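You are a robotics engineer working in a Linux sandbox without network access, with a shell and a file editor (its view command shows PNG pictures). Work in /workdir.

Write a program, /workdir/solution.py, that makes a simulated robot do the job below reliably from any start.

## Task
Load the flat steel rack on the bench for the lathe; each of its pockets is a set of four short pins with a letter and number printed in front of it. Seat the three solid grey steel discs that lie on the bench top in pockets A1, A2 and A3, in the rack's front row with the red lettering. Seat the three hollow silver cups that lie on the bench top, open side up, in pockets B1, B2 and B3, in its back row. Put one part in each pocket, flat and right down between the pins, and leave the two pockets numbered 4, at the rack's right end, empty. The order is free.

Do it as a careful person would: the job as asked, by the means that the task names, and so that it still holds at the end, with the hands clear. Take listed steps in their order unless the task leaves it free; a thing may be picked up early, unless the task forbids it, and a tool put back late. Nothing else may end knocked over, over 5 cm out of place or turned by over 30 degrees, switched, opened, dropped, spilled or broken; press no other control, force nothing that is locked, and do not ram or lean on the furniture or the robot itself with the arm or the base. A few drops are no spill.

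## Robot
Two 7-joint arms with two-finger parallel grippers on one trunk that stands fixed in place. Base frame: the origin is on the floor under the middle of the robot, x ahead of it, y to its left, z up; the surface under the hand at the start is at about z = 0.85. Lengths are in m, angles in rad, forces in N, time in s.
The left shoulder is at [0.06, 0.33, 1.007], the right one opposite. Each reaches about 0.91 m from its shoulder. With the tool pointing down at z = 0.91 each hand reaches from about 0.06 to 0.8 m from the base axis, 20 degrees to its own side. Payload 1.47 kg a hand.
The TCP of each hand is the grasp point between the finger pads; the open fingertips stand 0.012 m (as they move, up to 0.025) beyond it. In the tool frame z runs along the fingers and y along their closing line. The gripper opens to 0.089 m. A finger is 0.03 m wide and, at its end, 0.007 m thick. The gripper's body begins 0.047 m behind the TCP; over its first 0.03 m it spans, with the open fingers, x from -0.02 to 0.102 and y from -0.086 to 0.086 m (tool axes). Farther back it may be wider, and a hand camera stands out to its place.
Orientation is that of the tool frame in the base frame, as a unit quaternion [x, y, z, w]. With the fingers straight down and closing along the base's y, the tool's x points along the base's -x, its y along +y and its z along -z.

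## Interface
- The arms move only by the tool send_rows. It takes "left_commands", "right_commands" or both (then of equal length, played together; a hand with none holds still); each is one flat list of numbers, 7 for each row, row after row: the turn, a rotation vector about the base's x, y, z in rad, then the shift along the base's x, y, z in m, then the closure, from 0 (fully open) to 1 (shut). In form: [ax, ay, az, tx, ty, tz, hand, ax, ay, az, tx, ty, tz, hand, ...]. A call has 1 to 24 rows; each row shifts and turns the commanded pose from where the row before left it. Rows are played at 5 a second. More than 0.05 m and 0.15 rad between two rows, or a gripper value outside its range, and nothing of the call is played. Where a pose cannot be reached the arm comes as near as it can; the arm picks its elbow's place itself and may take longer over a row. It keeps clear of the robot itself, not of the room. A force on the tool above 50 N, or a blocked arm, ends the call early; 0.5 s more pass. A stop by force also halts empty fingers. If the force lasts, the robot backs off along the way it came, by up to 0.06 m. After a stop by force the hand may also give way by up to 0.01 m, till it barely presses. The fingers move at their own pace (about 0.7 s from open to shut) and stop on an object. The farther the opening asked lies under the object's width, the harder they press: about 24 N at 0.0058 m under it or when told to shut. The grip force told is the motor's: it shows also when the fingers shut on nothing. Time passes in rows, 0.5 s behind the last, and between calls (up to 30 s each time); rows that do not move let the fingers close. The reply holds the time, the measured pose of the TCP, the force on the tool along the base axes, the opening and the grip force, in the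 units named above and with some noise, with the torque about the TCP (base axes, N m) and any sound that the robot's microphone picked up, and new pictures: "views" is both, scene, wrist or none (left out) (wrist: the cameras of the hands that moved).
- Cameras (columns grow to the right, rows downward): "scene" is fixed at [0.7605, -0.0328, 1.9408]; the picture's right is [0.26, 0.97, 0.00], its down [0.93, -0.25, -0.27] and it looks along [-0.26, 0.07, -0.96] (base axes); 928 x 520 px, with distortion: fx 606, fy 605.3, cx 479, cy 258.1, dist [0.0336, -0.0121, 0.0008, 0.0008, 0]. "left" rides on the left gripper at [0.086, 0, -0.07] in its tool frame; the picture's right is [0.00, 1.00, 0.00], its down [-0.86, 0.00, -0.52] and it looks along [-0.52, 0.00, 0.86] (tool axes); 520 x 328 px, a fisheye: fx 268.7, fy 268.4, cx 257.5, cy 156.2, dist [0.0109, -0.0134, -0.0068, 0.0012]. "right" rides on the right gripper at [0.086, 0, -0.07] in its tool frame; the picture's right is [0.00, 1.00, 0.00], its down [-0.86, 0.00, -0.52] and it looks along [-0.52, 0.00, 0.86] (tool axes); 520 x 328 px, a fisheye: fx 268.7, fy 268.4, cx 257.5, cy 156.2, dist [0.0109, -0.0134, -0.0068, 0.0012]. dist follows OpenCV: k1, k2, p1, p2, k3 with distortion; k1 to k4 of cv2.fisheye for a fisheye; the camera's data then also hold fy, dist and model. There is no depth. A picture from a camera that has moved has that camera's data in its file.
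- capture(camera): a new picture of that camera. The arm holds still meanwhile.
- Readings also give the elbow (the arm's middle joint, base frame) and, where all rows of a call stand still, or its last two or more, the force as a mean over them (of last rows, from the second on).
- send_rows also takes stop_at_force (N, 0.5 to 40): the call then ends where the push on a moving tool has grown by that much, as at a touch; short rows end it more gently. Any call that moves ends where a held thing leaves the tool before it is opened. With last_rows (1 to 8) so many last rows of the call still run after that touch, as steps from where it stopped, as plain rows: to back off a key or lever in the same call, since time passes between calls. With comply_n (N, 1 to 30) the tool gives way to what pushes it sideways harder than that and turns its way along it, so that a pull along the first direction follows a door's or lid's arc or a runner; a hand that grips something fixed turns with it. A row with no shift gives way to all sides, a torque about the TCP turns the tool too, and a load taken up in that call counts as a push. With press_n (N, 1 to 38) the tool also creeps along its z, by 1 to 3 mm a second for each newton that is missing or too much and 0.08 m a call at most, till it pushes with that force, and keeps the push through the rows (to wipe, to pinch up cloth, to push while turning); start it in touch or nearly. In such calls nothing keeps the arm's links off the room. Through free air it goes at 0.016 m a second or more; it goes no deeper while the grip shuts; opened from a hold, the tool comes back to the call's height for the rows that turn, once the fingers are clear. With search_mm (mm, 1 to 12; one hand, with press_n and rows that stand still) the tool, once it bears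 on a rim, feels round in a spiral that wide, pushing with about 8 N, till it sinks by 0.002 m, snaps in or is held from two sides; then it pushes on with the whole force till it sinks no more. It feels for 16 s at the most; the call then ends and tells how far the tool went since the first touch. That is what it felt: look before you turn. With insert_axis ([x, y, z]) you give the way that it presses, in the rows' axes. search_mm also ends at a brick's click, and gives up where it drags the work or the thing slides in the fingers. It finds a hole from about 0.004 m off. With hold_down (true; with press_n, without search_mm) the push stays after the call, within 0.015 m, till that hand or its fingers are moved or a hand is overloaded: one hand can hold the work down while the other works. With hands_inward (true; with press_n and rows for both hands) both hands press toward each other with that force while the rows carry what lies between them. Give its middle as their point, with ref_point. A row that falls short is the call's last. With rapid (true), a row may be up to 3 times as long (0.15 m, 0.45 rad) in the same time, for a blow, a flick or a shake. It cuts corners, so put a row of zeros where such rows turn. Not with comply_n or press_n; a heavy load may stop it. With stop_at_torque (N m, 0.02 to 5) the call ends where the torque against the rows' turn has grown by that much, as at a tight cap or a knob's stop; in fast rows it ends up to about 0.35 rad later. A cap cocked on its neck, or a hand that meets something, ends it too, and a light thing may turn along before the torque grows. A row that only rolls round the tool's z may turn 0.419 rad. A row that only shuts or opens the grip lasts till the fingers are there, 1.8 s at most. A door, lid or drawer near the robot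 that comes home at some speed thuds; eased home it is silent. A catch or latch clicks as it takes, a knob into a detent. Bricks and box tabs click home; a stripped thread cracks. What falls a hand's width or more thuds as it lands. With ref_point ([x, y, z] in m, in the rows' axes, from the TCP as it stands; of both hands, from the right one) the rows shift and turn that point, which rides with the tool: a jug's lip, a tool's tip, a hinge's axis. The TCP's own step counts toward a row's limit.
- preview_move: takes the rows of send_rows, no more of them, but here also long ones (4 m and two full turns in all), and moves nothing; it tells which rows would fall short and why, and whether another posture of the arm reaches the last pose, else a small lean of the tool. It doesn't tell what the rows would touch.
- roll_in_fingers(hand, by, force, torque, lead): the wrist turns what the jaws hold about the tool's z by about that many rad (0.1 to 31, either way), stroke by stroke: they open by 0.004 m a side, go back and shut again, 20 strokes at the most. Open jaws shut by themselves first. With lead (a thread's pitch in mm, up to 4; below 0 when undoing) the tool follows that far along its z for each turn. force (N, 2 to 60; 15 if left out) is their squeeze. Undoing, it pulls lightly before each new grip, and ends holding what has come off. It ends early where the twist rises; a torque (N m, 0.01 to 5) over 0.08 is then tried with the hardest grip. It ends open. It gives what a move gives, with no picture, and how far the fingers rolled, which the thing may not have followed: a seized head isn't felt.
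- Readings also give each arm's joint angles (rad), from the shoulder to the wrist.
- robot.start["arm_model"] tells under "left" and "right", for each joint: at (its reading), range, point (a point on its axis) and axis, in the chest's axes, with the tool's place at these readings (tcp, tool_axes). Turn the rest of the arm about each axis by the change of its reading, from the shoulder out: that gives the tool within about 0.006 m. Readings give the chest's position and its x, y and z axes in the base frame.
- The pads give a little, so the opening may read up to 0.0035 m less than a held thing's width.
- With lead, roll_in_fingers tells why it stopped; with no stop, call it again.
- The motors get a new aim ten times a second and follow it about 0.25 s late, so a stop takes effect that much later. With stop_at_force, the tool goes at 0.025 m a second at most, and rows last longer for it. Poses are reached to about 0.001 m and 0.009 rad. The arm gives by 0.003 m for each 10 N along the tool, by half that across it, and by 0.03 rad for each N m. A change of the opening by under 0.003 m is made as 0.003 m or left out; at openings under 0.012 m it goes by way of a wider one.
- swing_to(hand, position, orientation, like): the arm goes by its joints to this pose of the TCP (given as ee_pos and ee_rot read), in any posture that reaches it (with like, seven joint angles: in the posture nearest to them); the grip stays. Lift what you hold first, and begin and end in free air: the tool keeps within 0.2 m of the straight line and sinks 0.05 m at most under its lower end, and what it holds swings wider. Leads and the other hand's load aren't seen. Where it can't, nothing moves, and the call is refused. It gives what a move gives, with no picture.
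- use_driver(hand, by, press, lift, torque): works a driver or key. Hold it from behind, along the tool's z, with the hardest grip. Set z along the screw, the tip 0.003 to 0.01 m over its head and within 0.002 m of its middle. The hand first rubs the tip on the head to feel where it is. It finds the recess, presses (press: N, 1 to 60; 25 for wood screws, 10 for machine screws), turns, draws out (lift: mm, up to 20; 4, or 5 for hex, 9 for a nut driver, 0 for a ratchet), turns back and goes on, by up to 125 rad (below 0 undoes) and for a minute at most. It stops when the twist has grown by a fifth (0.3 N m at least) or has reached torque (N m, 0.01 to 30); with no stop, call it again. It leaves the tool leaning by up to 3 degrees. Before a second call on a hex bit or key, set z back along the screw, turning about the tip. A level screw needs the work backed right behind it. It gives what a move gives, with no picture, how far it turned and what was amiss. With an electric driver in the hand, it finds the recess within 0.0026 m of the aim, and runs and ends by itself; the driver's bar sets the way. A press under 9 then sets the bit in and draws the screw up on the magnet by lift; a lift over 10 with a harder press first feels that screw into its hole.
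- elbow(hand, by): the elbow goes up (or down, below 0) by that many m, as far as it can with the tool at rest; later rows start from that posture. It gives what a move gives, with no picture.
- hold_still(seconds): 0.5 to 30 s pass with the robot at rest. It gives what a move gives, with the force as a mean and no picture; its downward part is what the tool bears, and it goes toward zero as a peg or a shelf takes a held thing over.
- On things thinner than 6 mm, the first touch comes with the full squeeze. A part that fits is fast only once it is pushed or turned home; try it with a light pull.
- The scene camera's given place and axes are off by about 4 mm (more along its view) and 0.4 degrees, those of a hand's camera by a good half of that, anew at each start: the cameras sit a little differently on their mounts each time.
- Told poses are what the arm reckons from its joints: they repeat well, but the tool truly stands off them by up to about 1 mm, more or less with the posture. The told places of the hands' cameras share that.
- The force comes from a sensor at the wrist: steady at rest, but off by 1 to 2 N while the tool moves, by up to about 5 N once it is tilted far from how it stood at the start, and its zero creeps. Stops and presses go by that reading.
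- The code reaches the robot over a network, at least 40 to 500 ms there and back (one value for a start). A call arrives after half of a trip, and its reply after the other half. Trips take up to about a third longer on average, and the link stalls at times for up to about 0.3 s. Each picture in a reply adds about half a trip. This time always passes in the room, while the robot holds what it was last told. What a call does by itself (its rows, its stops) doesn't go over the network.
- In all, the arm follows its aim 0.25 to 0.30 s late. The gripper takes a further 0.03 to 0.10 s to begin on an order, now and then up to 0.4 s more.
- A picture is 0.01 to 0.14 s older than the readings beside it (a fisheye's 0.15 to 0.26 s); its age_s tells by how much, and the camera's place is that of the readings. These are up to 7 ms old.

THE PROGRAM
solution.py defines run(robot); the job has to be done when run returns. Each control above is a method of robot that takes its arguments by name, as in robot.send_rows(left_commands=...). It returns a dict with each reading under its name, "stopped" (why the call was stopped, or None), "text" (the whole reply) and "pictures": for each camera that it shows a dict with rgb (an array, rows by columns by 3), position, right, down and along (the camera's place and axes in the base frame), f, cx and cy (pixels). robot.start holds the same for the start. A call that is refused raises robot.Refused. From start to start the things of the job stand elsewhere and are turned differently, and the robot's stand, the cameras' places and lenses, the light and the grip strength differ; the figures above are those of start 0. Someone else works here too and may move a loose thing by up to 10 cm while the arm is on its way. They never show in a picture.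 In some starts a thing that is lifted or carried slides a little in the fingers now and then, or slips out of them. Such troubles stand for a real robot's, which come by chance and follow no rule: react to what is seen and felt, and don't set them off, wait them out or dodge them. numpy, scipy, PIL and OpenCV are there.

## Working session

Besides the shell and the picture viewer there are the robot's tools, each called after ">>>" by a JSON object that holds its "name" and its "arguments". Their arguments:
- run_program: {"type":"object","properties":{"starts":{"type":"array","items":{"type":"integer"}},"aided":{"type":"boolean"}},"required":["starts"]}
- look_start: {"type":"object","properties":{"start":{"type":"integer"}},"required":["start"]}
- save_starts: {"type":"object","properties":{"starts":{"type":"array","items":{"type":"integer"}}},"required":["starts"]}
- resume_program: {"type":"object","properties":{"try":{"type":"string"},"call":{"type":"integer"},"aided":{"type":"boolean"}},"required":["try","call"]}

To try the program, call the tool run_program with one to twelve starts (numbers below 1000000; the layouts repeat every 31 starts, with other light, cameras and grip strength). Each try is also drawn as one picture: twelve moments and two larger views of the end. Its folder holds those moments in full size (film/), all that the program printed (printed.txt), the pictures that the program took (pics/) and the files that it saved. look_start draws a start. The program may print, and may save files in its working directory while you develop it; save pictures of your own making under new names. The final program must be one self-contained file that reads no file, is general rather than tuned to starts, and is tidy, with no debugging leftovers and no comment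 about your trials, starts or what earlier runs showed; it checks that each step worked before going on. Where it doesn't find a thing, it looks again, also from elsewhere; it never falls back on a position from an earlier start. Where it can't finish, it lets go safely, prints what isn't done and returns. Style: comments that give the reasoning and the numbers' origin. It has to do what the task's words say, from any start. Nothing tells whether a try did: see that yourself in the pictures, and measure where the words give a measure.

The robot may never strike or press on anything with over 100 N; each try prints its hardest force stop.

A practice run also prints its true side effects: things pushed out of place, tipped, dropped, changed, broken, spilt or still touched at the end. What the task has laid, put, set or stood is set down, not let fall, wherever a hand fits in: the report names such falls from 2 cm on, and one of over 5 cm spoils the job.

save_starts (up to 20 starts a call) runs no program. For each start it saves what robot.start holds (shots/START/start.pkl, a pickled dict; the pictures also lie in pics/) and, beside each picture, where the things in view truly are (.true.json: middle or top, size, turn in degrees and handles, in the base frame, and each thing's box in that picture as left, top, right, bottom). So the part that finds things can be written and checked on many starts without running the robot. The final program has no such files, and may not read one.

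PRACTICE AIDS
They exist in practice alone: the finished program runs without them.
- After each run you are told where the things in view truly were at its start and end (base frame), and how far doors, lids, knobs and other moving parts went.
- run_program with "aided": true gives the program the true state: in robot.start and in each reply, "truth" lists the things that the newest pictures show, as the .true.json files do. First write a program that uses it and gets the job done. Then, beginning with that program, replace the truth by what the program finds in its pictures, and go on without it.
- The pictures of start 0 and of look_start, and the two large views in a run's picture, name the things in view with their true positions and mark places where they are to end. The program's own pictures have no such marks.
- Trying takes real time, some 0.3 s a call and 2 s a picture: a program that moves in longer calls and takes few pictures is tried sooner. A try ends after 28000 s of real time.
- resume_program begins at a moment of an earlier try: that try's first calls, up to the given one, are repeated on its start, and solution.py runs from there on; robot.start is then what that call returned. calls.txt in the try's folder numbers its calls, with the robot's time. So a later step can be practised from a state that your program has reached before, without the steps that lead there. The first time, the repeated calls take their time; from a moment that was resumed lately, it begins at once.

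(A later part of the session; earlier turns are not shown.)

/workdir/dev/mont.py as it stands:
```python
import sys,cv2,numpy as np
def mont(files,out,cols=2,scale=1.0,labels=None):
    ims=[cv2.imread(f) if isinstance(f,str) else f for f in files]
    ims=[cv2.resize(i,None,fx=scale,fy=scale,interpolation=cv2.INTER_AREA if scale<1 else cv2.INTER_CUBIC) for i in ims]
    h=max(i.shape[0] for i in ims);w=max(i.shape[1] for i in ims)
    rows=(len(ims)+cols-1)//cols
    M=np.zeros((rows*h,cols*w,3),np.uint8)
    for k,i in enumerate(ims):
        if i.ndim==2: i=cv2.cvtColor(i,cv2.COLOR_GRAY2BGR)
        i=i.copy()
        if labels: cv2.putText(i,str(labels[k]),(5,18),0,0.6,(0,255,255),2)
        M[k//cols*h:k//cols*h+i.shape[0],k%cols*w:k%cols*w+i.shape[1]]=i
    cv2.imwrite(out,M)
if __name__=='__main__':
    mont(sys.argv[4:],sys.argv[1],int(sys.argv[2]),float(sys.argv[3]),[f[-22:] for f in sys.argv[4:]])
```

```bash
cd /workdir && sed -n 420,1000p dev/core.py
```

```text
    x, y = points[..., 0], points[..., 1]
    return (off_plate(points) < RADIUS) | ((y < -0.1) & (y > -0.385) & (np.abs(x) < 0.56))


def parts_in_scene(view):
    """Parts on the bench, likeliest first. This camera is too far off to see a cup's
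    bore as such, but a disc's face is even where a cup is full of reflections."""
    plan = Plan(view, np.array([0, -0.15, BENCH + HEIGHT["cup"]]), 0.6, 0.0015)
    score = plan.rings(RADIUS - CHAMFER / 2, 0.001) * in_work_space(plan.points)
    parts = []
    for top in plan.peaks(score, 0.38, 6):
        face = sample(view.rgb, view.project(top + np.arange(0.012, 0.0255, 0.002)[:, None, None] * ROUND)).mean(-1)
        kind = "cup" if face.std() > 0.08 * face.mean() else "disc"
        parts.append(Part(kind, pose_at(top - HEIGHT[kind] / 2 * UP)))
    return parts


def flat_parts(view, spot):
    """The parts that a hand camera sees lying flat on the bench or plate round a spot."""
    found = []
    for floor in (BENCH, 0.0):
        plan = Plan(view, np.r_[spot[:2], floor + HEIGHT["cup"]], 0.18, 0.001)
        allowed = in_work_space(plan.points) & ((off_plate(plan.points) > 0) == (floor == BENCH))
        for top in plan.peaks(plan.rings(RADIUS - CHAMFER / 2, 0.001) * allowed, 0.25, 6):
            fits = {kind: locate([view], kind, [pose_at(top - HEIGHT[kind] / 2 * UP)], 0.002, 0.003)
                    for kind in SHAPES}
            # A disc's outline fits a cup too, but then the edges of a bore show within it.
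            hollow = fits["cup"][1] > fits["disc"][1] or scores([view], bore_shape, fits["disc"][0])[0] > 0.22
            kind = "cup" if hollow else "disc"
            pose, score = fits[kind]
            if score > SURE:
                found.append((score, Part(kind, pose)))
    parts = []
    for _, part in sorted(found, key=lambda item: -item[0]):
        if all(size(part.pose[:3] - other.pose[:3]) > 1.5 * RADIUS for other in parts):
            parts.append(part)
    return parts


def leaning_part(views, kind, spot, half, known):
    """A part that may lean on pins, on the plate's edge or on another part, or None.

    Its top is still nearly round from above, which gives the place; several views
    then give height and tilt. A pin under its edge tilts it by up to 0.5 rad.
    """
    plan = Plan(views[0], np.r_[spot[:2], 0.03], half, 0.001)
    score = plan.rings(RADIUS - 0.002, 0.002) * in_work_space(plan.points)
    for part in known:
        score[size((plan.points - part.pose[:3])[..., :2]) < RADIUS / 2] = 0
    tilts = [np.zeros(3)] + [tilt * way for tilt in (0.18, 0.3, 0.42, 0.54) for way in ROUND[::5]]
    best = SURE, None
    for top in plan.peaks(score, 0.1, 3):
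        guesses = [np.r_[top - HEIGHT[kind] / 2 * turn(tilt) @ UP, tilt] for tilt in tilts]
        pose, merit = locate(views, kind, guesses, 0.004, 0.018, tilt=0.15)
        if merit > best[0] and all(size(pose[:3] - part.pose[:3]) > HEIGHT[kind] - 0.004 for part in known):
            best = merit, Part(kind, pose)
    return best[1]


# ------------------------------------------------------------------------- arms

class Arm:
    """One arm with its camera, moved in the rack's frame as that camera sees it."""

    def __init__(self, robot, side):
        self.robot, self.side, self.reading = robot, side, robot.start
        self.sign = 1 if side == "left" else -1
        self.shoulder_in_base = np.add(robot.start["chest position"], robot.start["arm_model"][side]["point"][0])
        self.frame = np.array([0, 0, PLATE_IN_BASE, 0, 0, -np.pi / 2])  # until the rack is found
        self.mount = None  # correction of the camera's place, in its own axes
        self.closure, self.parked = 0.0, False

    def read(self, name):
        return np.asarray(self.reading[f"{self.side}_{name}"], float)

    @property
    def position(self):
        return to_local(self.frame, self.read("ee_pos"))

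    @property
    def axes(self):
        return axes_of(self.frame).T @ Rotation.from_quat(self.read("ee_rot")).as_matrix()

    @property
    def shoulder(self):
        return to_local(self.frame, self.shoulder_in_base)

    @property
    def holds_part(self):
        """The opening may read 3.5 mm under a held thing's width."""
        return self.closure == 1 and abs(self.read("grip_width") - 2 * RADIUS + 0.002) < 0.005

    def bearing(self, point):
        return heading_of(point - self.shoulder)

    def stretch(self, position, axes):
        """The distance from shoulder to wrist that a pose of the tool takes."""
        line = position - WRIST_BACK * axes[:, 2] - self.shoulder
        aside = line - (line @ axes[:, 2]) * axes[:, 2]
        return size(line - WRIST_ASIDE * aside / size(aside))

    def strain(self, position, axes):
        """By how much a pose lies too far from the shoulder or, less gravely, too near."""
        stretch = self.stretch(position, axes)
        return max(stretch - STRETCH_MAX, 0.1 * (STRETCH_MIN - stretch), 0.0)

    def send(self, steps, **options):
        """Play (turn, shift) steps; returns why they were stopped, or None."""
        to_base = axes_of(self.frame)
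        rows = np.array([[*to_base @ spin, *to_base @ shift, self.closure] for spin, shift in steps])
        for some in np.array_split(rows, -(-len(rows) // 24)):
            self.reading = self.robot.send_rows(**{f"{self.side}_commands": some.ravel().tolist()}, **options)
            if self.reading["stopped"]:
                break
        return self.reading["stopped"]

    def shift(self, vector, step, **options):
        count = int(size(vector) / step) + 1
        return self.send([(np.zeros(3), vector / count)] * count, **options)

    def move(self, goal, axes, step=0.04, round_shoulder=False, **options):
        """Go to a pose in a straight line or round the shoulder; a stop or a miss is a setback."""
        start, start_axes = self.position, self.axes
        sweep = swing = 0.0
        if round_shoulder:
            # The last joint cannot turn right round, so the hand turns the way that unwinds it.
            first, last = self.bearing(start), self.bearing(goal)
            wound = first + self.sign * self.read("joint angles")[6]
            sweep = last - first
            swing = last + wrap(heading_of(axes[:, 0]) - last) - wound - wrap(heading_of(start_axes[:, 0]) - wound)
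        rest = turn_between(start_axes, turn(-swing * UP) @ axes)
        line = self.shoulder + turn(-sweep * UP) @ (goal - self.shoulder) - start
        length = size(line) + abs(sweep) * max(size((point - self.shoulder)[:2]) for point in (start, goal))
        count = int(max(length / step, (abs(swing) + size(rest)) / 0.135)) + 1
        poses = [(self.shoulder + turn(t * sweep * UP) @ (start + t * line - self.shoulder),
                  turn(t * swing * UP) @ turn(t * rest) @ start_axes) for t in np.linspace(0, 1, count + 1)]
        stopped = self.send([(turn_between(a[1], b[1]), b[0] - a[0]) for a, b in zip(poses, poses[1:])], **options)
        if stopped:
            raise Setback(f"the {self.side} hand was {stopped}")
        if size(self.position - goal) > 0.008 or size(turn_between(self.axes, axes)) > 0.06:
            raise Setback(f"the {self.side} hand did not get where it was sent")

    def jaws(self, closure):
        self.closure = closure
        self.send([(np.zeros(3), np.zeros(3))])

    def rise(self):
        if self.position[2] < LOOKOUT - 0.005:
            self.shift((LOOKOUT - self.position[2]) * UP, 0.03)

    def hub(self, bearing):
        """A circle round the shoulder that keeps the hand short of everything tall on the bench."""
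        return np.r_[self.shoulder[:2], 0.24] + 0.33 * level(np.pi / 2 + bearing)

    def park(self, aside=1.3):
        """Swing out to the side, clear of the other hand and of the scene camera's view."""
        if not self.parked:
            self.rise()
            self.move(self.hub(self.bearing(self.position)), self.axes)
        self.parked = False
        self.move(self.hub(self.sign * aside), tool(self.sign * aside, 0), round_shoulder=True)
        self.parked = True

    def travel(self, goal):
        """Take the empty hand to a place at the lookout height."""
        self.closure = AJAR
        if self.parked:
            self.parked = False
            self.move(self.hub(self.bearing(goal)), tool(), round_shoulder=True)
        self.rise()
        if self.position[1] > LANE and size((goal - self.position)[:2]) > 0.15:
            # Tall things stand on both sides of the rack: leave it by the front.
            self.move(np.array([self.position[0], LANE, self.position[2]]), tool())
        self.move(goal, tool())

    def rest(self):
        self.reading = self.robot.hold_still(seconds=0.5)

    def look(self):
        """A view from this hand, taken at rest because its pictures lag by up to 0.26 s."""
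        self.rest()
        view = View(self.robot.capture(camera=self.side)["pictures"][self.side]).refer_to(self.frame)
        if self.mount is not None:
            view.origin, view.axes = view.origin + self.mount[0] @ view.axes, self.mount[1] @ view.axes
        return view

    def look_at(self, spot):
        """A view from straight above a spot, or from as near to that as the arm reaches."""
        goal = np.array([spot[0], spot[1] - CAMERA_AHEAD, LOOKOUT])
        while self.stretch(goal, tool()) > STRETCH_MAX - 0.01:
            goal -= 0.01 * level(np.pi / 2 + self.bearing(goal))
        self.travel(goal)
        return self.look()

    def calibrate(self):
        """Look at the rack. It is level and of known height, so what it seems to be off by
        in these respects is the camera's error; the rest corrects the rack's place."""
        near_end = np.clip(self.shoulder[0], -0.06, 0.06)
        for x in (near_end, 2 * near_end, 0.0):
            view = self.look_at(np.array([x, -0.05]))
            rack = fit_rack(view, 0.018)
            if rack is not None:
                unlevel = turn([rack[3], rack[4], 0.0])
                middle = view.origin + (rack[:3] - view.origin) @ unlevel
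                self.mount = view.axes @ (-middle[2] * UP), view.axes @ unlevel @ view.axes.T
                self.frame = np.r_[to_world(self.frame, middle)[:2], PLATE_IN_BASE, 0, 0, self.frame[5] + rack[5]]
                return
        raise Setback(f"the {self.side} hand's camera does not see the rack")


class Hold:
    """How a part lies in the fingers: its foot and its axis in the tool's frame."""

    def __init__(self, part, position, axes):
        self.kind = part.kind
        self.foot, self.axis = (part.foot - position) @ axes, axes_of(part.pose)[:, 2] @ axes

    def part(self, arm):
        axis = arm.axes @ self.axis
        return Part(self.kind, pose_at(arm.position + arm.axes @ self.foot + HEIGHT[self.kind] / 2 * axis, axis))

    def tool_for(self, foot):
        """The tool's pose that stands the part upright there, the fingers closing along the rows.
        The flat pads leave the part free to tilt only about their closing line."""
        axes = tool(0, np.arctan2(self.axis[0], -self.axis[2]))
        return foot - axes @ self.foot, axes


# The gripper when ajar, as points of its tool frame: the inner and outer side of each
# fingertip, the fingers flaring outward, and the underside of the body.
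GRIPPER = np.array(
    [[x, side * y, z] for side in (-1, 1) for x in np.linspace(-0.015, 0.015, 7)
     for y, z in ((0.031, 0.021), (0.038, 0.021), (0.045, 0.021), (0.031, 0.012), (0.038, 0.012),
                  (0.048, 0.01), (0.054, -0.005), (0.066, -0.022), (0.086, -0.047))]
    + [[x, y, -0.047] for x in (-0.02, 0.04, 0.102) for y in np.linspace(-0.086, 0.086, 7)])


def crowding(points, others):
    """By how much these points lack 10 mm of room to the sides or 3 mm below."""
    height, beside = points[:, 2], off_plate(points)
    below = np.minimum(height - BENCH, np.maximum(height, beside))
    gaps = [np.maximum(size(points[:, None, :2] - PINS[:, :2]).min(1) - PIN_RADIUS / np.cos(np.pi / 6),
                       height - PIN_HEIGHT),
            # Whatever stands beside the rack is taken to begin at its front line, 55 mm high.
            np.max([0.04 - beside, -PLATE_HALF[1] - points[:, 1], height - BENCH - 0.055], axis=0)]
    for other in others:
        local = to_local(other.pose, points)
        gaps.append(np.maximum(size(local[:, :2]) - RADIUS, np.abs(local[:, 2]) - HEIGHT[other.kind] / 2))
    gap = np.min(gaps)
    return max(0.010 - gap, 0) + 3 * max(0.002 - gap, 0) + 3 * max(0.003 - below.min(), 0)


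def near_path(point, path):
    """Level distance from a point to a path."""
    return min(size((np.linspace(a, b, 50) - point)[:, :2]).min() for a, b in zip(path, path[1:]))


# -------------------------------------------------------------------------- job

class Job:
    def __init__(self, robot):
        self.robot = robot
        self.arms = [Arm(robot, "left"), Arm(robot, "right")]
        self.parts = []
        self.hold = None

    # ---- knowing where things are

    def loose(self, kind):
        return [part for part in self.parts if part.kind == kind and not part.done]

    def empty(self, kind):
        return [pocket for pocket in WANTED[kind]
                if not any(part.kind == kind and part.sits_in(pocket) for part in self.parts)]

    def others(self, part):
        return [other for other in self.parts if other is not part]

    def listed_at(self, seen):
        """The listed part that a sighting must be, as two parts cannot share that space."""
        return next((part for part in self.parts if size(part.pose[:3] - seen.pose[:3]) < 0.8 * RADIUS), None)

    def use(self, arm):
        """One hand works at a time, so the two can never meet."""
        for other in self.arms:
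            if other is not arm and not other.parked:
                other.park()
        if arm.mount is None:
            arm.calibrate()

    def nearest_arm(self, spot):
        arm = min(self.arms, key=lambda arm: size(arm.shoulder[:2] - spot[:2]))
        self.use(arm)
        return arm

    def scene(self, aside=1.3):
        for arm in self.arms:
            arm.park(aside)
        self.robot.hold_still(seconds=0.5)
        return View(self.robot.capture(camera="scene")["pictures"]["scene"])

    def rack_views(self):
        """Views to seek the rack in: from above with the arms aside, then from each hand."""
        yield self.scene()
        yield self.scene(aside=1.7)
        for arm in self.arms:
            for bearing in (-0.6 * arm.sign, 0.0, 0.6 * arm.sign):
                arm.move(arm.hub(bearing), tool(bearing, 0.7), round_shoulder=True)
                arm.rest()
                yield View(self.robot.capture(camera=arm.side)["pictures"][arm.side])
            arm.park()

    def refer_arms_to(self, rack):
        for arm in self.arms:
            arm.frame = np.r_[rack[:2], PLATE_IN_BASE, 0, 0, rack[5]]

    def survey(self):
        """Find the rack, and the parts as far as the scene camera shows them."""
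        rack = search_rack(View(self.robot.start["pictures"]["scene"]))
        if rack is not None:  # tells where "aside" is
            self.refer_arms_to(rack)
        for view in self.rack_views():
            rack = search_rack(view)
            if rack is not None:
                self.refer_arms_to(rack)
                if view.lens["model"] != "fisheye":
                    self.parts = parts_in_scene(view.refer_to(rack))
                return
        raise Setback("the rack is not to be seen")

    def find(self, arm, kind, spot):
        """Look over a spot for a part of this kind that is not listed, and list all that is seen."""
        view, new = arm.look_at(spot), []
        for seen in flat_parts(view, spot):
            part = self.listed_at(seen)
            if part is None:
                new.append(seen)
            elif not part.done and size((seen.pose[:3] - view.origin)[:2]) < 0.13:  # not hidden by a finger
                part.kind, part.pose = seen.kind, seen.pose
        self.parts += new
        part = min(new, key=lambda part: size(part.pose[:2] - spot[:2]), default=None)
        if part is not None and size(part.pose[:2] - spot[:2]) < 0.13:
            # Only a part that touches neither the plate nor another part is sure to lie flat.
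            if part.done or off_plate(part.pose) > RADIUS + 0.002 and all(
                    size(part.pose[:2] - other.pose[:2]) > 2 * RADIUS + 0.002 for other in self.others(part)):
                return part
            self.parts.remove(part)
            kind, spot, half = part.kind, part.pose[:3], 0.02
        else:
            part, half = None, 0.12
        views = [view] + [arm.look_at(spot + [x, -0.04, 0]) for x in (-0.05, 0.05)]
        part = leaning_part(views, kind, spot, half, self.parts) or part
        if part is not None:
            self.parts.append(part)
        return part

    def search(self, kind):
        """Go over the bench and the rack with the hand cameras until a part of this kind turns up."""
        rows = (-0.24, (0.38, 0.19, 0.0, -0.19, -0.38)), (-0.03, (-0.12, 0.12))
        for spot in (np.array([x, y, 0.0]) for y, xs in rows for x in xs):
            self.find(self.nearest_arm(spot), kind, spot)
            if self.loose(kind) or not self.empty(kind):
                return True
        return False

    # ---- planning

    def route(self, start, goal):
        """From the bench a part goes along the lane and then straight in, to be over the
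        pins for as short a way as can be."""
        if off_plate(start) < RADIUS or off_plate(goal) > 0:
            return [start, goal]
        return [start, np.array([goal[0], LANE, 0.0]), goal]

    def passed(self, part, goal):
        """The parts that the load or the fingers go over on the way."""
        path = self.route(part.foot, goal)
        return [other for other in self.others(part) if near_path(other.foot, path) < 2 * RADIUS + 0.02]

    def next_move(self, kind):
        """Pair parts and pockets from left to right, which keeps both within one arm's reach.
        A part astray on the rack goes first, then the one with the freest way."""
        parts, pockets = self.loose(kind), self.empty(kind)
        cost = [[(part.foot[0] - POCKETS[pocket][0]) ** 2 for pocket in pockets] for part in parts]
        pairs = [(parts[i], pockets[j]) for i, j in zip(*linear_sum_assignment(cost))]
        return min(pairs, key=lambda pair: (len(pair[0].failed) // 3, off_plate(pair[0].foot) > RADIUS,
                                            len(self.passed(pair[0], POCKETS[pair[1]]))))

    def arm_for(self, part, pocket):
        def effort(arm):
            there, here = (point + GRIP + (HEIGHT[part.kind] / 2 + HOVER) * UP for point in (POCKETS[pocket], part.foot))
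            return (100 * arm.strain(here, tool()) + 30 * arm.strain(there, tool())
                    + max(arm.stretch(here, tool()), arm.stretch(there, tool())) + 0.05 * arm.parked)
        return min(self.arms, key=effort)

    def plan_grip(self, arm, part):
        """The tool's axes, and the TCP from the part's middle, that give the fingers most room.

        The usual grip is preferred; where that is crowded the hand turns about the part's
        axis, grips it higher up or leans otherwise.
        """
        tilted, others = axes_of(part.pose) if part.tilt > 0.08 else np.eye(3), self.others(part)
        best = np.inf, None, None
        for heading in np.linspace(-1.6, 1.6, 33):
            for lean in (LEAN, 0.1):
                axes = tilted @ tool(heading, lean)
                for higher in (0.0, 0.005, 0.010):
                    offset = tilted @ turn(heading * UP) @ (GRIP * [1, lean / LEAN, 1] + higher * UP)
                    place = part.pose[:3] + offset
                    points = place + GRIPPER @ axes.T
                    cost = (crowding(np.concatenate([points, points + 0.012 * tilted[:, 2]]), others)
                            + 3 * max(arm.strain(place + up * tilted[:, 2], axes) for up in (0, HOVER))
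                            + 0.002 * abs(heading) + 0.5 * higher + 0.02 * (LEAN - lean)
                            + 0.05 * max(abs(heading - arm.bearing(place)) - 2.0, 0)  # the last joint's range
                            + sum(0.01 * max(1 - abs(heading - tried) / 0.5, 0) for tried in part.failed))
                    if cost < best[0]:
                        best = cost, axes, offset
        return best[1:]

    def free_spot(self, part):
        """A clear place before the rack, where both hands reach if that can be."""
        middle = np.mean([arm.shoulder[0] for arm in self.arms])
        spots = grid((0.3, 0.02), (0.04, 0.02), (0, 1)) + [0, -0.21, BENCH]
        room = np.min([size((spots - other.foot)[:, :2]) for other in self.others(part)] + [np.full(len(spots), 0.11)], axis=0)
        return spots[np.argmax(room - 0.05 * np.abs(spots[:, 0] - middle))]

    # ---- handling

    def follow(self, arm, part):
        """Look at a part from close by; returns how far it is from where it was thought to be."""
        pose, score = locate([arm.look()], part.kind, [part.pose], 0.014, 0.003)
        if score < SEEN:
            raise Setback(f"the {part.kind} is no longer where it was seen")
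        moved, part.pose = size(pose[:2] - part.pose[:2]), pose
        return moved

    def pick(self, arm, part):
        axes, offset = self.plan_grip(arm, part)
        outward = axes_of(part.pose)[:, 2] if part.tilt > 0.08 else UP
        # The height is kept from the overview, or better from the bench where the part lies on it.
        on_bench = part.tilt < 0.08 and off_plate(part.foot) > RADIUS and part.foot[2] < BENCH + 0.008
        height = BENCH + HEIGHT[part.kind] / 2 if on_bench else part.pose[2]

        def grip_place():
            return np.r_[part.pose[:2], height] + offset

        try:
            arm.move(np.r_[(grip_place() + HOVER * outward)[:2], LOOKOUT], axes)
            # Aim, look and aim again, until two looks agree: the part may have been moved.
            for looks in range(8):
                arm.move(grip_place() + HOVER * outward, axes, 0.02)
                if self.follow(arm, part) < 0.001 and looks > 0:
                    break
            else:
                raise Setback(f"the {part.kind} keeps moving")
            arm.move(grip_place(), axes, 0.005, stop_at_force=TOUCH)
            if self.follow(arm, part) > 0.004:
                raise Setback(f"the {part.kind} is not between the fingers")
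            hold = Hold(part, arm.position, arm.axes)
            arm.jaws(1)
            if not arm.holds_part:
                raise Setback(f"the fingers did not close on the {part.kind}")
        except Setback:
            part.failed.append(heading_of(axes[:, 0]))
            arm.jaws(AJAR)
            arm.shift(max(HOVER - (arm.position - grip_place()) @ outward, 0) * outward, 0.01)
            raise
        self.hold = hold
        if not on_bench:  # draw it out from between the pins along its own axis
            arm.shift(0.02 * outward, 0.005, stop_at_force=25)

    def carry(self, arm, part, goal):
        """Take the held part to just above a place, low over whatever lies on the way."""
        height = HEADROOM + max([PIN_HEIGHT] + [other.top for other in self.passed(part, goal)])
        start, *way = self.route(part.foot, goal)
        lowest = self.hold.part(arm).foot[2] - RADIUS * np.sin(part.tilt)
        try:
            arm.move(arm.position + max(height - lowest, 0) * UP, arm.axes, 0.012)
            for point in way:
                arm.move(*self.hold.tool_for(np.r_[point[:2], height]), 0.025)
        finally:
            part.pose = self.hold.part(arm).pose

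    def sight(self, arm, part):
        """Measure the held part and the rack in one picture; returns the rack's seeming pose."""
        view = arm.look()
        if not arm.holds_part:
            raise Setback(f"the {part.kind} has left the fingers")
        expected = self.hold.part(arm).pose
        pose, score = locate([view], part.kind, [expected], 0.009, 0.01, tilt=0.06)
        if score < SEEN + 0.1:  # it may have swung about the fingers' closing line
            guesses = [expected + np.r_[0, 0, 0, angle * arm.axes[:2, 1], 0] for angle in (0, -0.15, 0.15, -0.3, 0.3)]
            pose, score = locate([view], part.kind, guesses, 0.014, 0.015, tilt=0.1)
        rack = fit_rack(view, 0.003)
        if score < SEEN or rack is None:
            raise Setback(f"the held {part.kind} cannot be seen against the pins")
        part.pose = pose
        self.hold = Hold(part, arm.position, arm.axes)
        return rack

    def lower(self, arm, depth):
        """Down by about that depth, the last of it slowly, until something bears the part."""
        if not (depth > 0.005 and arm.shift((0.004 - depth) * UP, 0.003, stop_at_force=TOUCH)):
            arm.shift(-0.012 * UP, 0.001, stop_at_force=TOUCH)

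    def seat(self, arm, part, pocket):
        for attempt in range(4):
            for _ in range(5):
                rack = self.sight(arm, part)
                goal = to_world(rack, POCKETS[pocket])
                if size((goal - part.foot)[:2]) < 0.0007 and part.tilt < 0.04 + 0.02 * attempt:
                    break
                position, axes = self.hold.tool_for(goal + (PIN_HEIGHT + HEADROOM / 2) * UP)
                arm.move(position, axes, 0.01)
            self.lower(arm, self.hold.part(arm).foot[2] - goal[2])
            rack = self.sight(arm, part)
            foot = to_local(rack, part.foot)
            if size((foot - POCKETS[pocket])[:2]) < 0.004 and foot[2] < PIN_HEIGHT / 2:
                return
            arm.shift(max(PIN_HEIGHT + HEADROOM / 2 - foot[2], 0.003) * UP, 0.005)
        raise Setback(f"the {part.kind} does not go down into {pocket}")

    def release(self, arm):
        self.hold = None
        arm.jaws(AJAR)
        arm.shift(HOVER * UP, 0.012)

    def set_down(self, arm, part):
        """Put back on the bench what is still held, and open the hand."""
        arm.rest()
        try:
            if arm.holds_part:
                self.carry(arm, part, self.free_spot(part))
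        finally:
            if arm.read("grip_width") > 0.003 and arm.read("gripper_force") > 5:
                self.lower(arm, self.hold.part(arm).foot[2] - BENCH)
            part.pose = pose_at(np.r_[self.hold.part(arm).foot[:2], BENCH + HEIGHT[part.kind] / 2])
            self.release(arm)

    def load(self, listed, pocket):
        arm = self.arm_for(listed, pocket)
        self.use(arm)
        self.parts.remove(listed)  # it is listed again where it is seen
        part = self.find(arm, listed.kind, listed.pose[:3])
        if part is None or part.done or part.kind != listed.kind or size(part.pose[:2] - listed.pose[:2]) > 0.03:
            return  # things are not as they were thought to be: plan anew
        part.failed = listed.failed
        self.pick(arm, part)
        try:
            if arm.strain(*self.hold.tool_for(POCKETS[pocket] + (PIN_HEIGHT + HEADROOM) * UP)) > 0.004:
                raise Setback(f"{pocket} is out of reach with this hand and grip")
            self.carry(arm, part, POCKETS[pocket])
            self.seat(arm, part, pocket)
        except (Setback, self.robot.Refused):
            self.set_down(arm, part)
            raise
        self.release(arm)
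        try:
            self.follow(arm, part)
        except Setback:
            part.pose[2] += PIN_HEIGHT
            raise
        if not part.sits_in(pocket):
            raise Setback(f"the {part.kind} has not stayed flat in {pocket}")

    def inspect(self):
        """Look the rack over once more; a part that is not seen in its pocket is not done."""
        unseen = [part for part in self.parts if part.done]
        for x in (-0.11, 0.0, -0.17, 0.06):
            due = [part for part in unseen if abs(part.pose[0] - x) < 0.07]
            if due:
                spot = np.array([x, 0.0, 0.0])
                view = self.nearest_arm(spot).look_at(spot)
                for part in due:
                    pose, score = locate([view], part.kind, [part.pose], 0.004, 0.004)
                    if score > SEEN and Part(part.kind, pose).done:
                        unseen.remove(part)
        self.parts = [part for part in self.parts if part not in unseen]

    def missing(self):
        return [f"{kind} in {pocket}" for kind in WANTED for pocket in self.empty(kind)]
```

```bash
cd /workdir && cat dev/wrap.py dev/sv.py dev/lib.py dev/t_flat.py dev/t_held5.py
```

```text
# ======================= DEV WRAPPER =======================
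import pickle as _pk, time as _time, traceback as _tb
np.set_printoptions(precision=1, suppress=True, linewidth=200)
_L = dict(f=None, truth=None, views=[], F=None, clock=0, job=None, n=0, calls=0)
def _log(*a):
    print(f"[{_L['calls']} {_L['clock']:.1f}]", *a, file=_L['f'], flush=True)
def _true():
    if not _L['truth'] or _L['F'] is None: return []
    return [('cup' if 'cup' in t['name'] else 'disc', to_local(_L['F'], np.array(t['centre'], float)), t['tilt'])
            for t in _L['truth'] if t['name'] in ('steel billet', 'turned bearing cup')]
def _fmt(kind, pose):
    s = f"{kind} {pose[:3]*1000} t{np.degrees(pose[3:5])}"
    T = _true()
    if T:
        k, c, tilt = min(T, key=lambda t: size(t[1] - pose[:3]))
        s += f" <{k} err {(pose[:3]-c)*1000} tilt {tilt}>"
    return s
class _Robot:
    def __init__(s, r):
        s._r = r; s.start = r.start; s.Refused = r.Refused
        for t in r.start.get('truth', []):
            if t['name'] == 'rack pocket a1':
                y = np.radians(t['yaw']); o = np.array(t['top']) + 0.165 * level(y) + 0.05 * level(y + np.pi / 2)
                _L['F'] = np.r_[o, 0, 0, y]
    def __getattr__(s, name):
        def call(**kw):
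            _L['calls'] += 1
            try: r = getattr(s._r, name)(**kw)
            except s.Refused as e:
                _log('REFUSED', name, e); raise
            _L['clock'] = r.get('clock', _L['clock'])
            if name == 'capture':
                _L['truth'] = r.get('truth'); _L['n'] += 1
            if name == 'send_rows':
                h = 'left' if 'left_commands' in kw else 'right'
                ex = [l for l in r['text'].split('\n') if l and not l.startswith(('left', 'right', 'clock', 'chest', 'truth'))]
                _log('   rows', h, len(kw[h + '_commands']) // 7, {k: v for k, v in kw.items() if 'commands' not in k} or '', r[h + '_ee_pos'], 'q', np.array(r[h + '_joint angles']), 'F', r[h + '_force'], r[h + '_grip_width'], r[h + '_gripper_force'], '!!' + str(ex)[:300] if ex else '')
            return r
        return call
def _wrap(owner, name, show):
    f = owner[name] if isinstance(owner, dict) else getattr(owner, name)
    def g(*a, **k):
        _L['depth'] = _L.get('depth', 0) + (name in ('flat_parts', 'leaning_part')); t0 = _time.process_time()
        try: r = f(*a, **k)
        except Setback as e:
            if name in ('load', 'survey', 'search', 'inspect'): _log('SETBACK', name, e)
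            raise
        finally: _L['depth'] -= (name in ('flat_parts', 'leaning_part'))
        m = show(r, *a, **k)
        if m: _log(name, m, f'({_time.process_time()-t0:.1f}s)')
        return r
    if isinstance(owner, dict): owner[name] = g
    else: setattr(owner, name, g)
def _look(v, arm):
    _L['views'].append(dict(n=_L['n'], side=arm.side, pic=v.lens, origin=v.origin, axes=v.axes, true=_true(), tcp=arm.position, tool=arm.axes, frame=arm.frame, F=_L['F'], caller=_tb.extract_stack()[-4].name + '/' + _tb.extract_stack()[-3].name))
    return f"#{_L['n']} {arm.side} {arm.position*1000}"
_G = globals()
_wrap(_G, 'locate', lambda r, *a, **k: None if _L['depth'] and len(a[0]) == 1 else f"{r[1]:.2f} " + _fmt(a[1], r[0]))
_wrap(_G, 'fit_rack', lambda r, *a: 'None' if r is None else str(r * 1000))
_wrap(_G, 'search_rack', lambda r, *a: 'None' if r is None else str(r * 1000))
_wrap(_G, 'flat_parts', lambda r, v, *a: '; '.join(f"{scores([v],SHAPES[p.kind],p.pose)[0]:.2f} " + _fmt(p.kind, p.pose) for p in r) or 'none')
_wrap(_G, 'parts_in_scene', lambda r, *a: '; '.join(_fmt(p.kind, p.pose) for p in r) or 'none')
_wrap(_G, 'leaning_part', lambda r, *a: 'None' if r is None else _fmt(r.kind, r.pose))
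_wrap(Arm, 'look', _look)
_wrap(Job, 'next_move', lambda r, *a: '=========== ' + _fmt(r[0].kind, r[0].pose) + ' -> ' + r[1])
_wrap(Job, 'plan_grip', lambda r, *a: f"heading {heading_of(r[0][:,0]):.2f} z {r[0][:,2]*100} offset {r[1]*1000}")
for _n in ('load', 'survey', 'search', 'inspect'): _wrap(Job, _n, lambda r, *a: 'ended')
_run = run
def run(robot):
    _L['f'] = open('log.txt', 'w')
    try: _run(_Robot(robot))
    except Exception:
        _log(_tb.format_exc()); raise
    finally: _pk.dump(_L['views'], open('views.pkl', 'wb'))
import sys,pickle,numpy as np
sys.path.insert(0,'/workdir/dev')
from mont import mont
V={v['n']:v for v in pickle.load(open(f'/workdir/runs/{sys.argv[1]}/views.pkl','rb'))}
ns=[int(x) for x in sys.argv[2].split(',')]
mont([V[n]['pic']['rgb'][:,:,::-1] for n in ns],'/workdir/dev/m.png',3,1.25,[f"{n} {V[n]['caller']}" for n in ns])
import json,pickle,numpy as np,cv2
def load(s):
    d=pickle.load(open(f'/workdir/shots/{s}/start.pkl','rb'))
    t=json.load(open(f'/workdir/shots/{s}/pics/000_scene.true.json'))['things']
    return d,t
def loadpic(png):
    p=json.load(open(png[:-4]+'.json'))
    for k in ('position','right','down','along','dist'): p[k]=np.array(p[k])
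    p['rgb']=cv2.imread(png)[:,:,::-1].copy()
    return p
def project(p,P):
    R=np.array([p['right'],p['down'],p['along']])
    q=(np.asarray(P)-p['position'])@R.T
    x=q[...,0]/q[...,2];y=q[...,1]/q[...,2]
    k=p['dist']
    if p['model']=='fisheye':
        r=np.hypot(q[...,0],q[...,1])+1e-12;th=np.arctan2(r,q[...,2]);t2=th*th
        td=th*(1+t2*(k[0]+t2*(k[1]+t2*(k[2]+t2*k[3]))))
        u=td*q[...,0]/r;v=td*q[...,1]/r
    else:
        r2=x*x+y*y;g=1+r2*(k[0]+r2*(k[1]+r2*k[4]))
        u=x*g+2*k[2]*x*y+k[3]*(r2+2*x*x);v=y*g+k[2]*(r2+2*y*y)+2*k[3]*x*y
    return np.stack([p['f']*u+p['cx'],p['fy']*v+p['cy']],-1)
def rackframe(t):
    a1=[x for x in t if x['name']=='rack pocket a1'][0]
    yaw=np.radians(a1['yaw'])
    u=np.array([np.cos(yaw),np.sin(yaw),0]);v=np.array([-np.sin(yaw),np.cos(yaw),0])
    o=np.array(a1['top'])+0.165*u+0.05*v;o[2]=0
    return o,u,v
def rect(p,o,u,v,z,ur,vr,res):
    U,V=np.meshgrid(np.arange(ur[0],ur[1],res),np.arange(vr[1],vr[0],-res))
    P=o+U[...,None]*u+V[...,None]*v;P[...,2]=z
    m=project(p,P).astype(np.float32)
    return cv2.remap(p['rgb'],m[...,0],m[...,1],cv2.INTER_CUBIC)
import sys,time,pickle; sys.path.insert(0,'dev')
import core
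from core import *
from lib import rackframe
np.set_printoptions(precision=1,suppress=True,linewidth=220)
core.SEEN=0.25
_s=core.scores
for r in ['004_start5','004_start6','004_start21']:
    L=pickle.load(open(f'runs/{r}/log.pkl','rb'))
    o,u,v_=rackframe(L[0]['truth']);yaw=np.arctan2(u[1],u[0]);F=np.r_[o[:2],0.862,0,0,yaw]
    for i,e in enumerate(L):
        if e['tag'] not in("high","lost","after"):continue
        v=View(e['pic']).refer_to(F);t0=time.time()
        rk=fit_rack(v,0.006)
        if rk is not None:v.refer_to(rk)
        T=[('cup' if 'cup' in t['name'] else 'disc',to_local(F,np.array(t['centre']))) for t in e['truth'] if t['name'] in('steel billet','turned bearing cup')]
        spot=v.origin.copy();out=[];hit=set()
        for p in flat_parts(v,spot,0.16):
            j=np.argmin([size(c-p.pose[:3]) for k,c in T]);k,c=T[j]
            s=scores([v],SHAPES[p.kind],p.pose)[0];b=scores([v],bore_shape,p.pose)[0]
            if size(c-p.pose[:3])<0.02: hit.add(j);out.append(f"{'' if k==p.kind else 'WRONG'}{k} {s:.2f} b{b:.2f} e{size((c-p.pose[:3])[:2])*1000:.1f}/{(p.pose[2]-c[2])*1000:.1f} d{size((c-spot)[:2]):.2f};")
            else: out.append(f"X {p.kind} {s:.2f} {p.pose[:2]*1000};")
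        out+=[f'MISS {k} {(c-spot)[:2]*1000};' for j,(k,c) in enumerate(T) if j not in hit and np.abs(c-spot)[:2].max()<0.16]
        print(r[4:],i,rk is not None,f'{time.time()-t0:.1f}s',*out)
import sys,time,pickle; sys.path.insert(0,'dev')
import core
from core import *
from lib import rackframe
np.set_printoptions(precision=2,suppress=True,linewidth=220)
E={}
for r in ['004_start5','004_start6','004_start21']:
    L=pickle.load(open(f'runs/{r}/log.pkl','rb'))
    o,u,v_=rackframe(L[0]['truth']);yaw=np.arctan2(u[1],u[0]);F=np.r_[o[:2],0.862,0,0,yaw]
    for i,e in enumerate(L):
        if e['tag'] not in('over','seated','after','low','around'):continue
        h=e['cam'];kind='cup' if 'cup' in e['name'] else 'disc'
        if e['tag'] in('over','seated') and e['last'][h+'_grip_width']<0.05:continue
        v=View(e['pic']).refer_to(F);rk=fit_rack(v,0.006)
        if rk is not None:v.refer_to(rk)
        tcp=np.array(e['last'][h+'_ee_pos'])
        tt=min([t for t in e['truth'] if t['name']==e['name']],key=lambda t:np.linalg.norm(t['centre']-tcp))
        c=to_local(F,np.array(tt['centre']));c[2]=(np.mean(tt['foot_top_z'])+tt['centre'][2])/2-0.862
        g=pose_at(c+np.random.uniform(-1,1,3)*[0.003,0.003,0.002])
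        p,s=locate([v],kind,[g],0.009,0.01 if e['tag'] in('over','seated') else 0.003,tilt=0.06)
        E.setdefault((kind,e['tag'],rk is not None),[]).append([*(p[:3]-c)*1000,*p[3:5],s])
for k in sorted(E):
    a=np.array(E[k]);print(k,len(a),'mean',a.mean(0),'sd',a.std(0),'max',np.abs(a).max(0)[:5],'min score',a[:,5].min().round(2))
```

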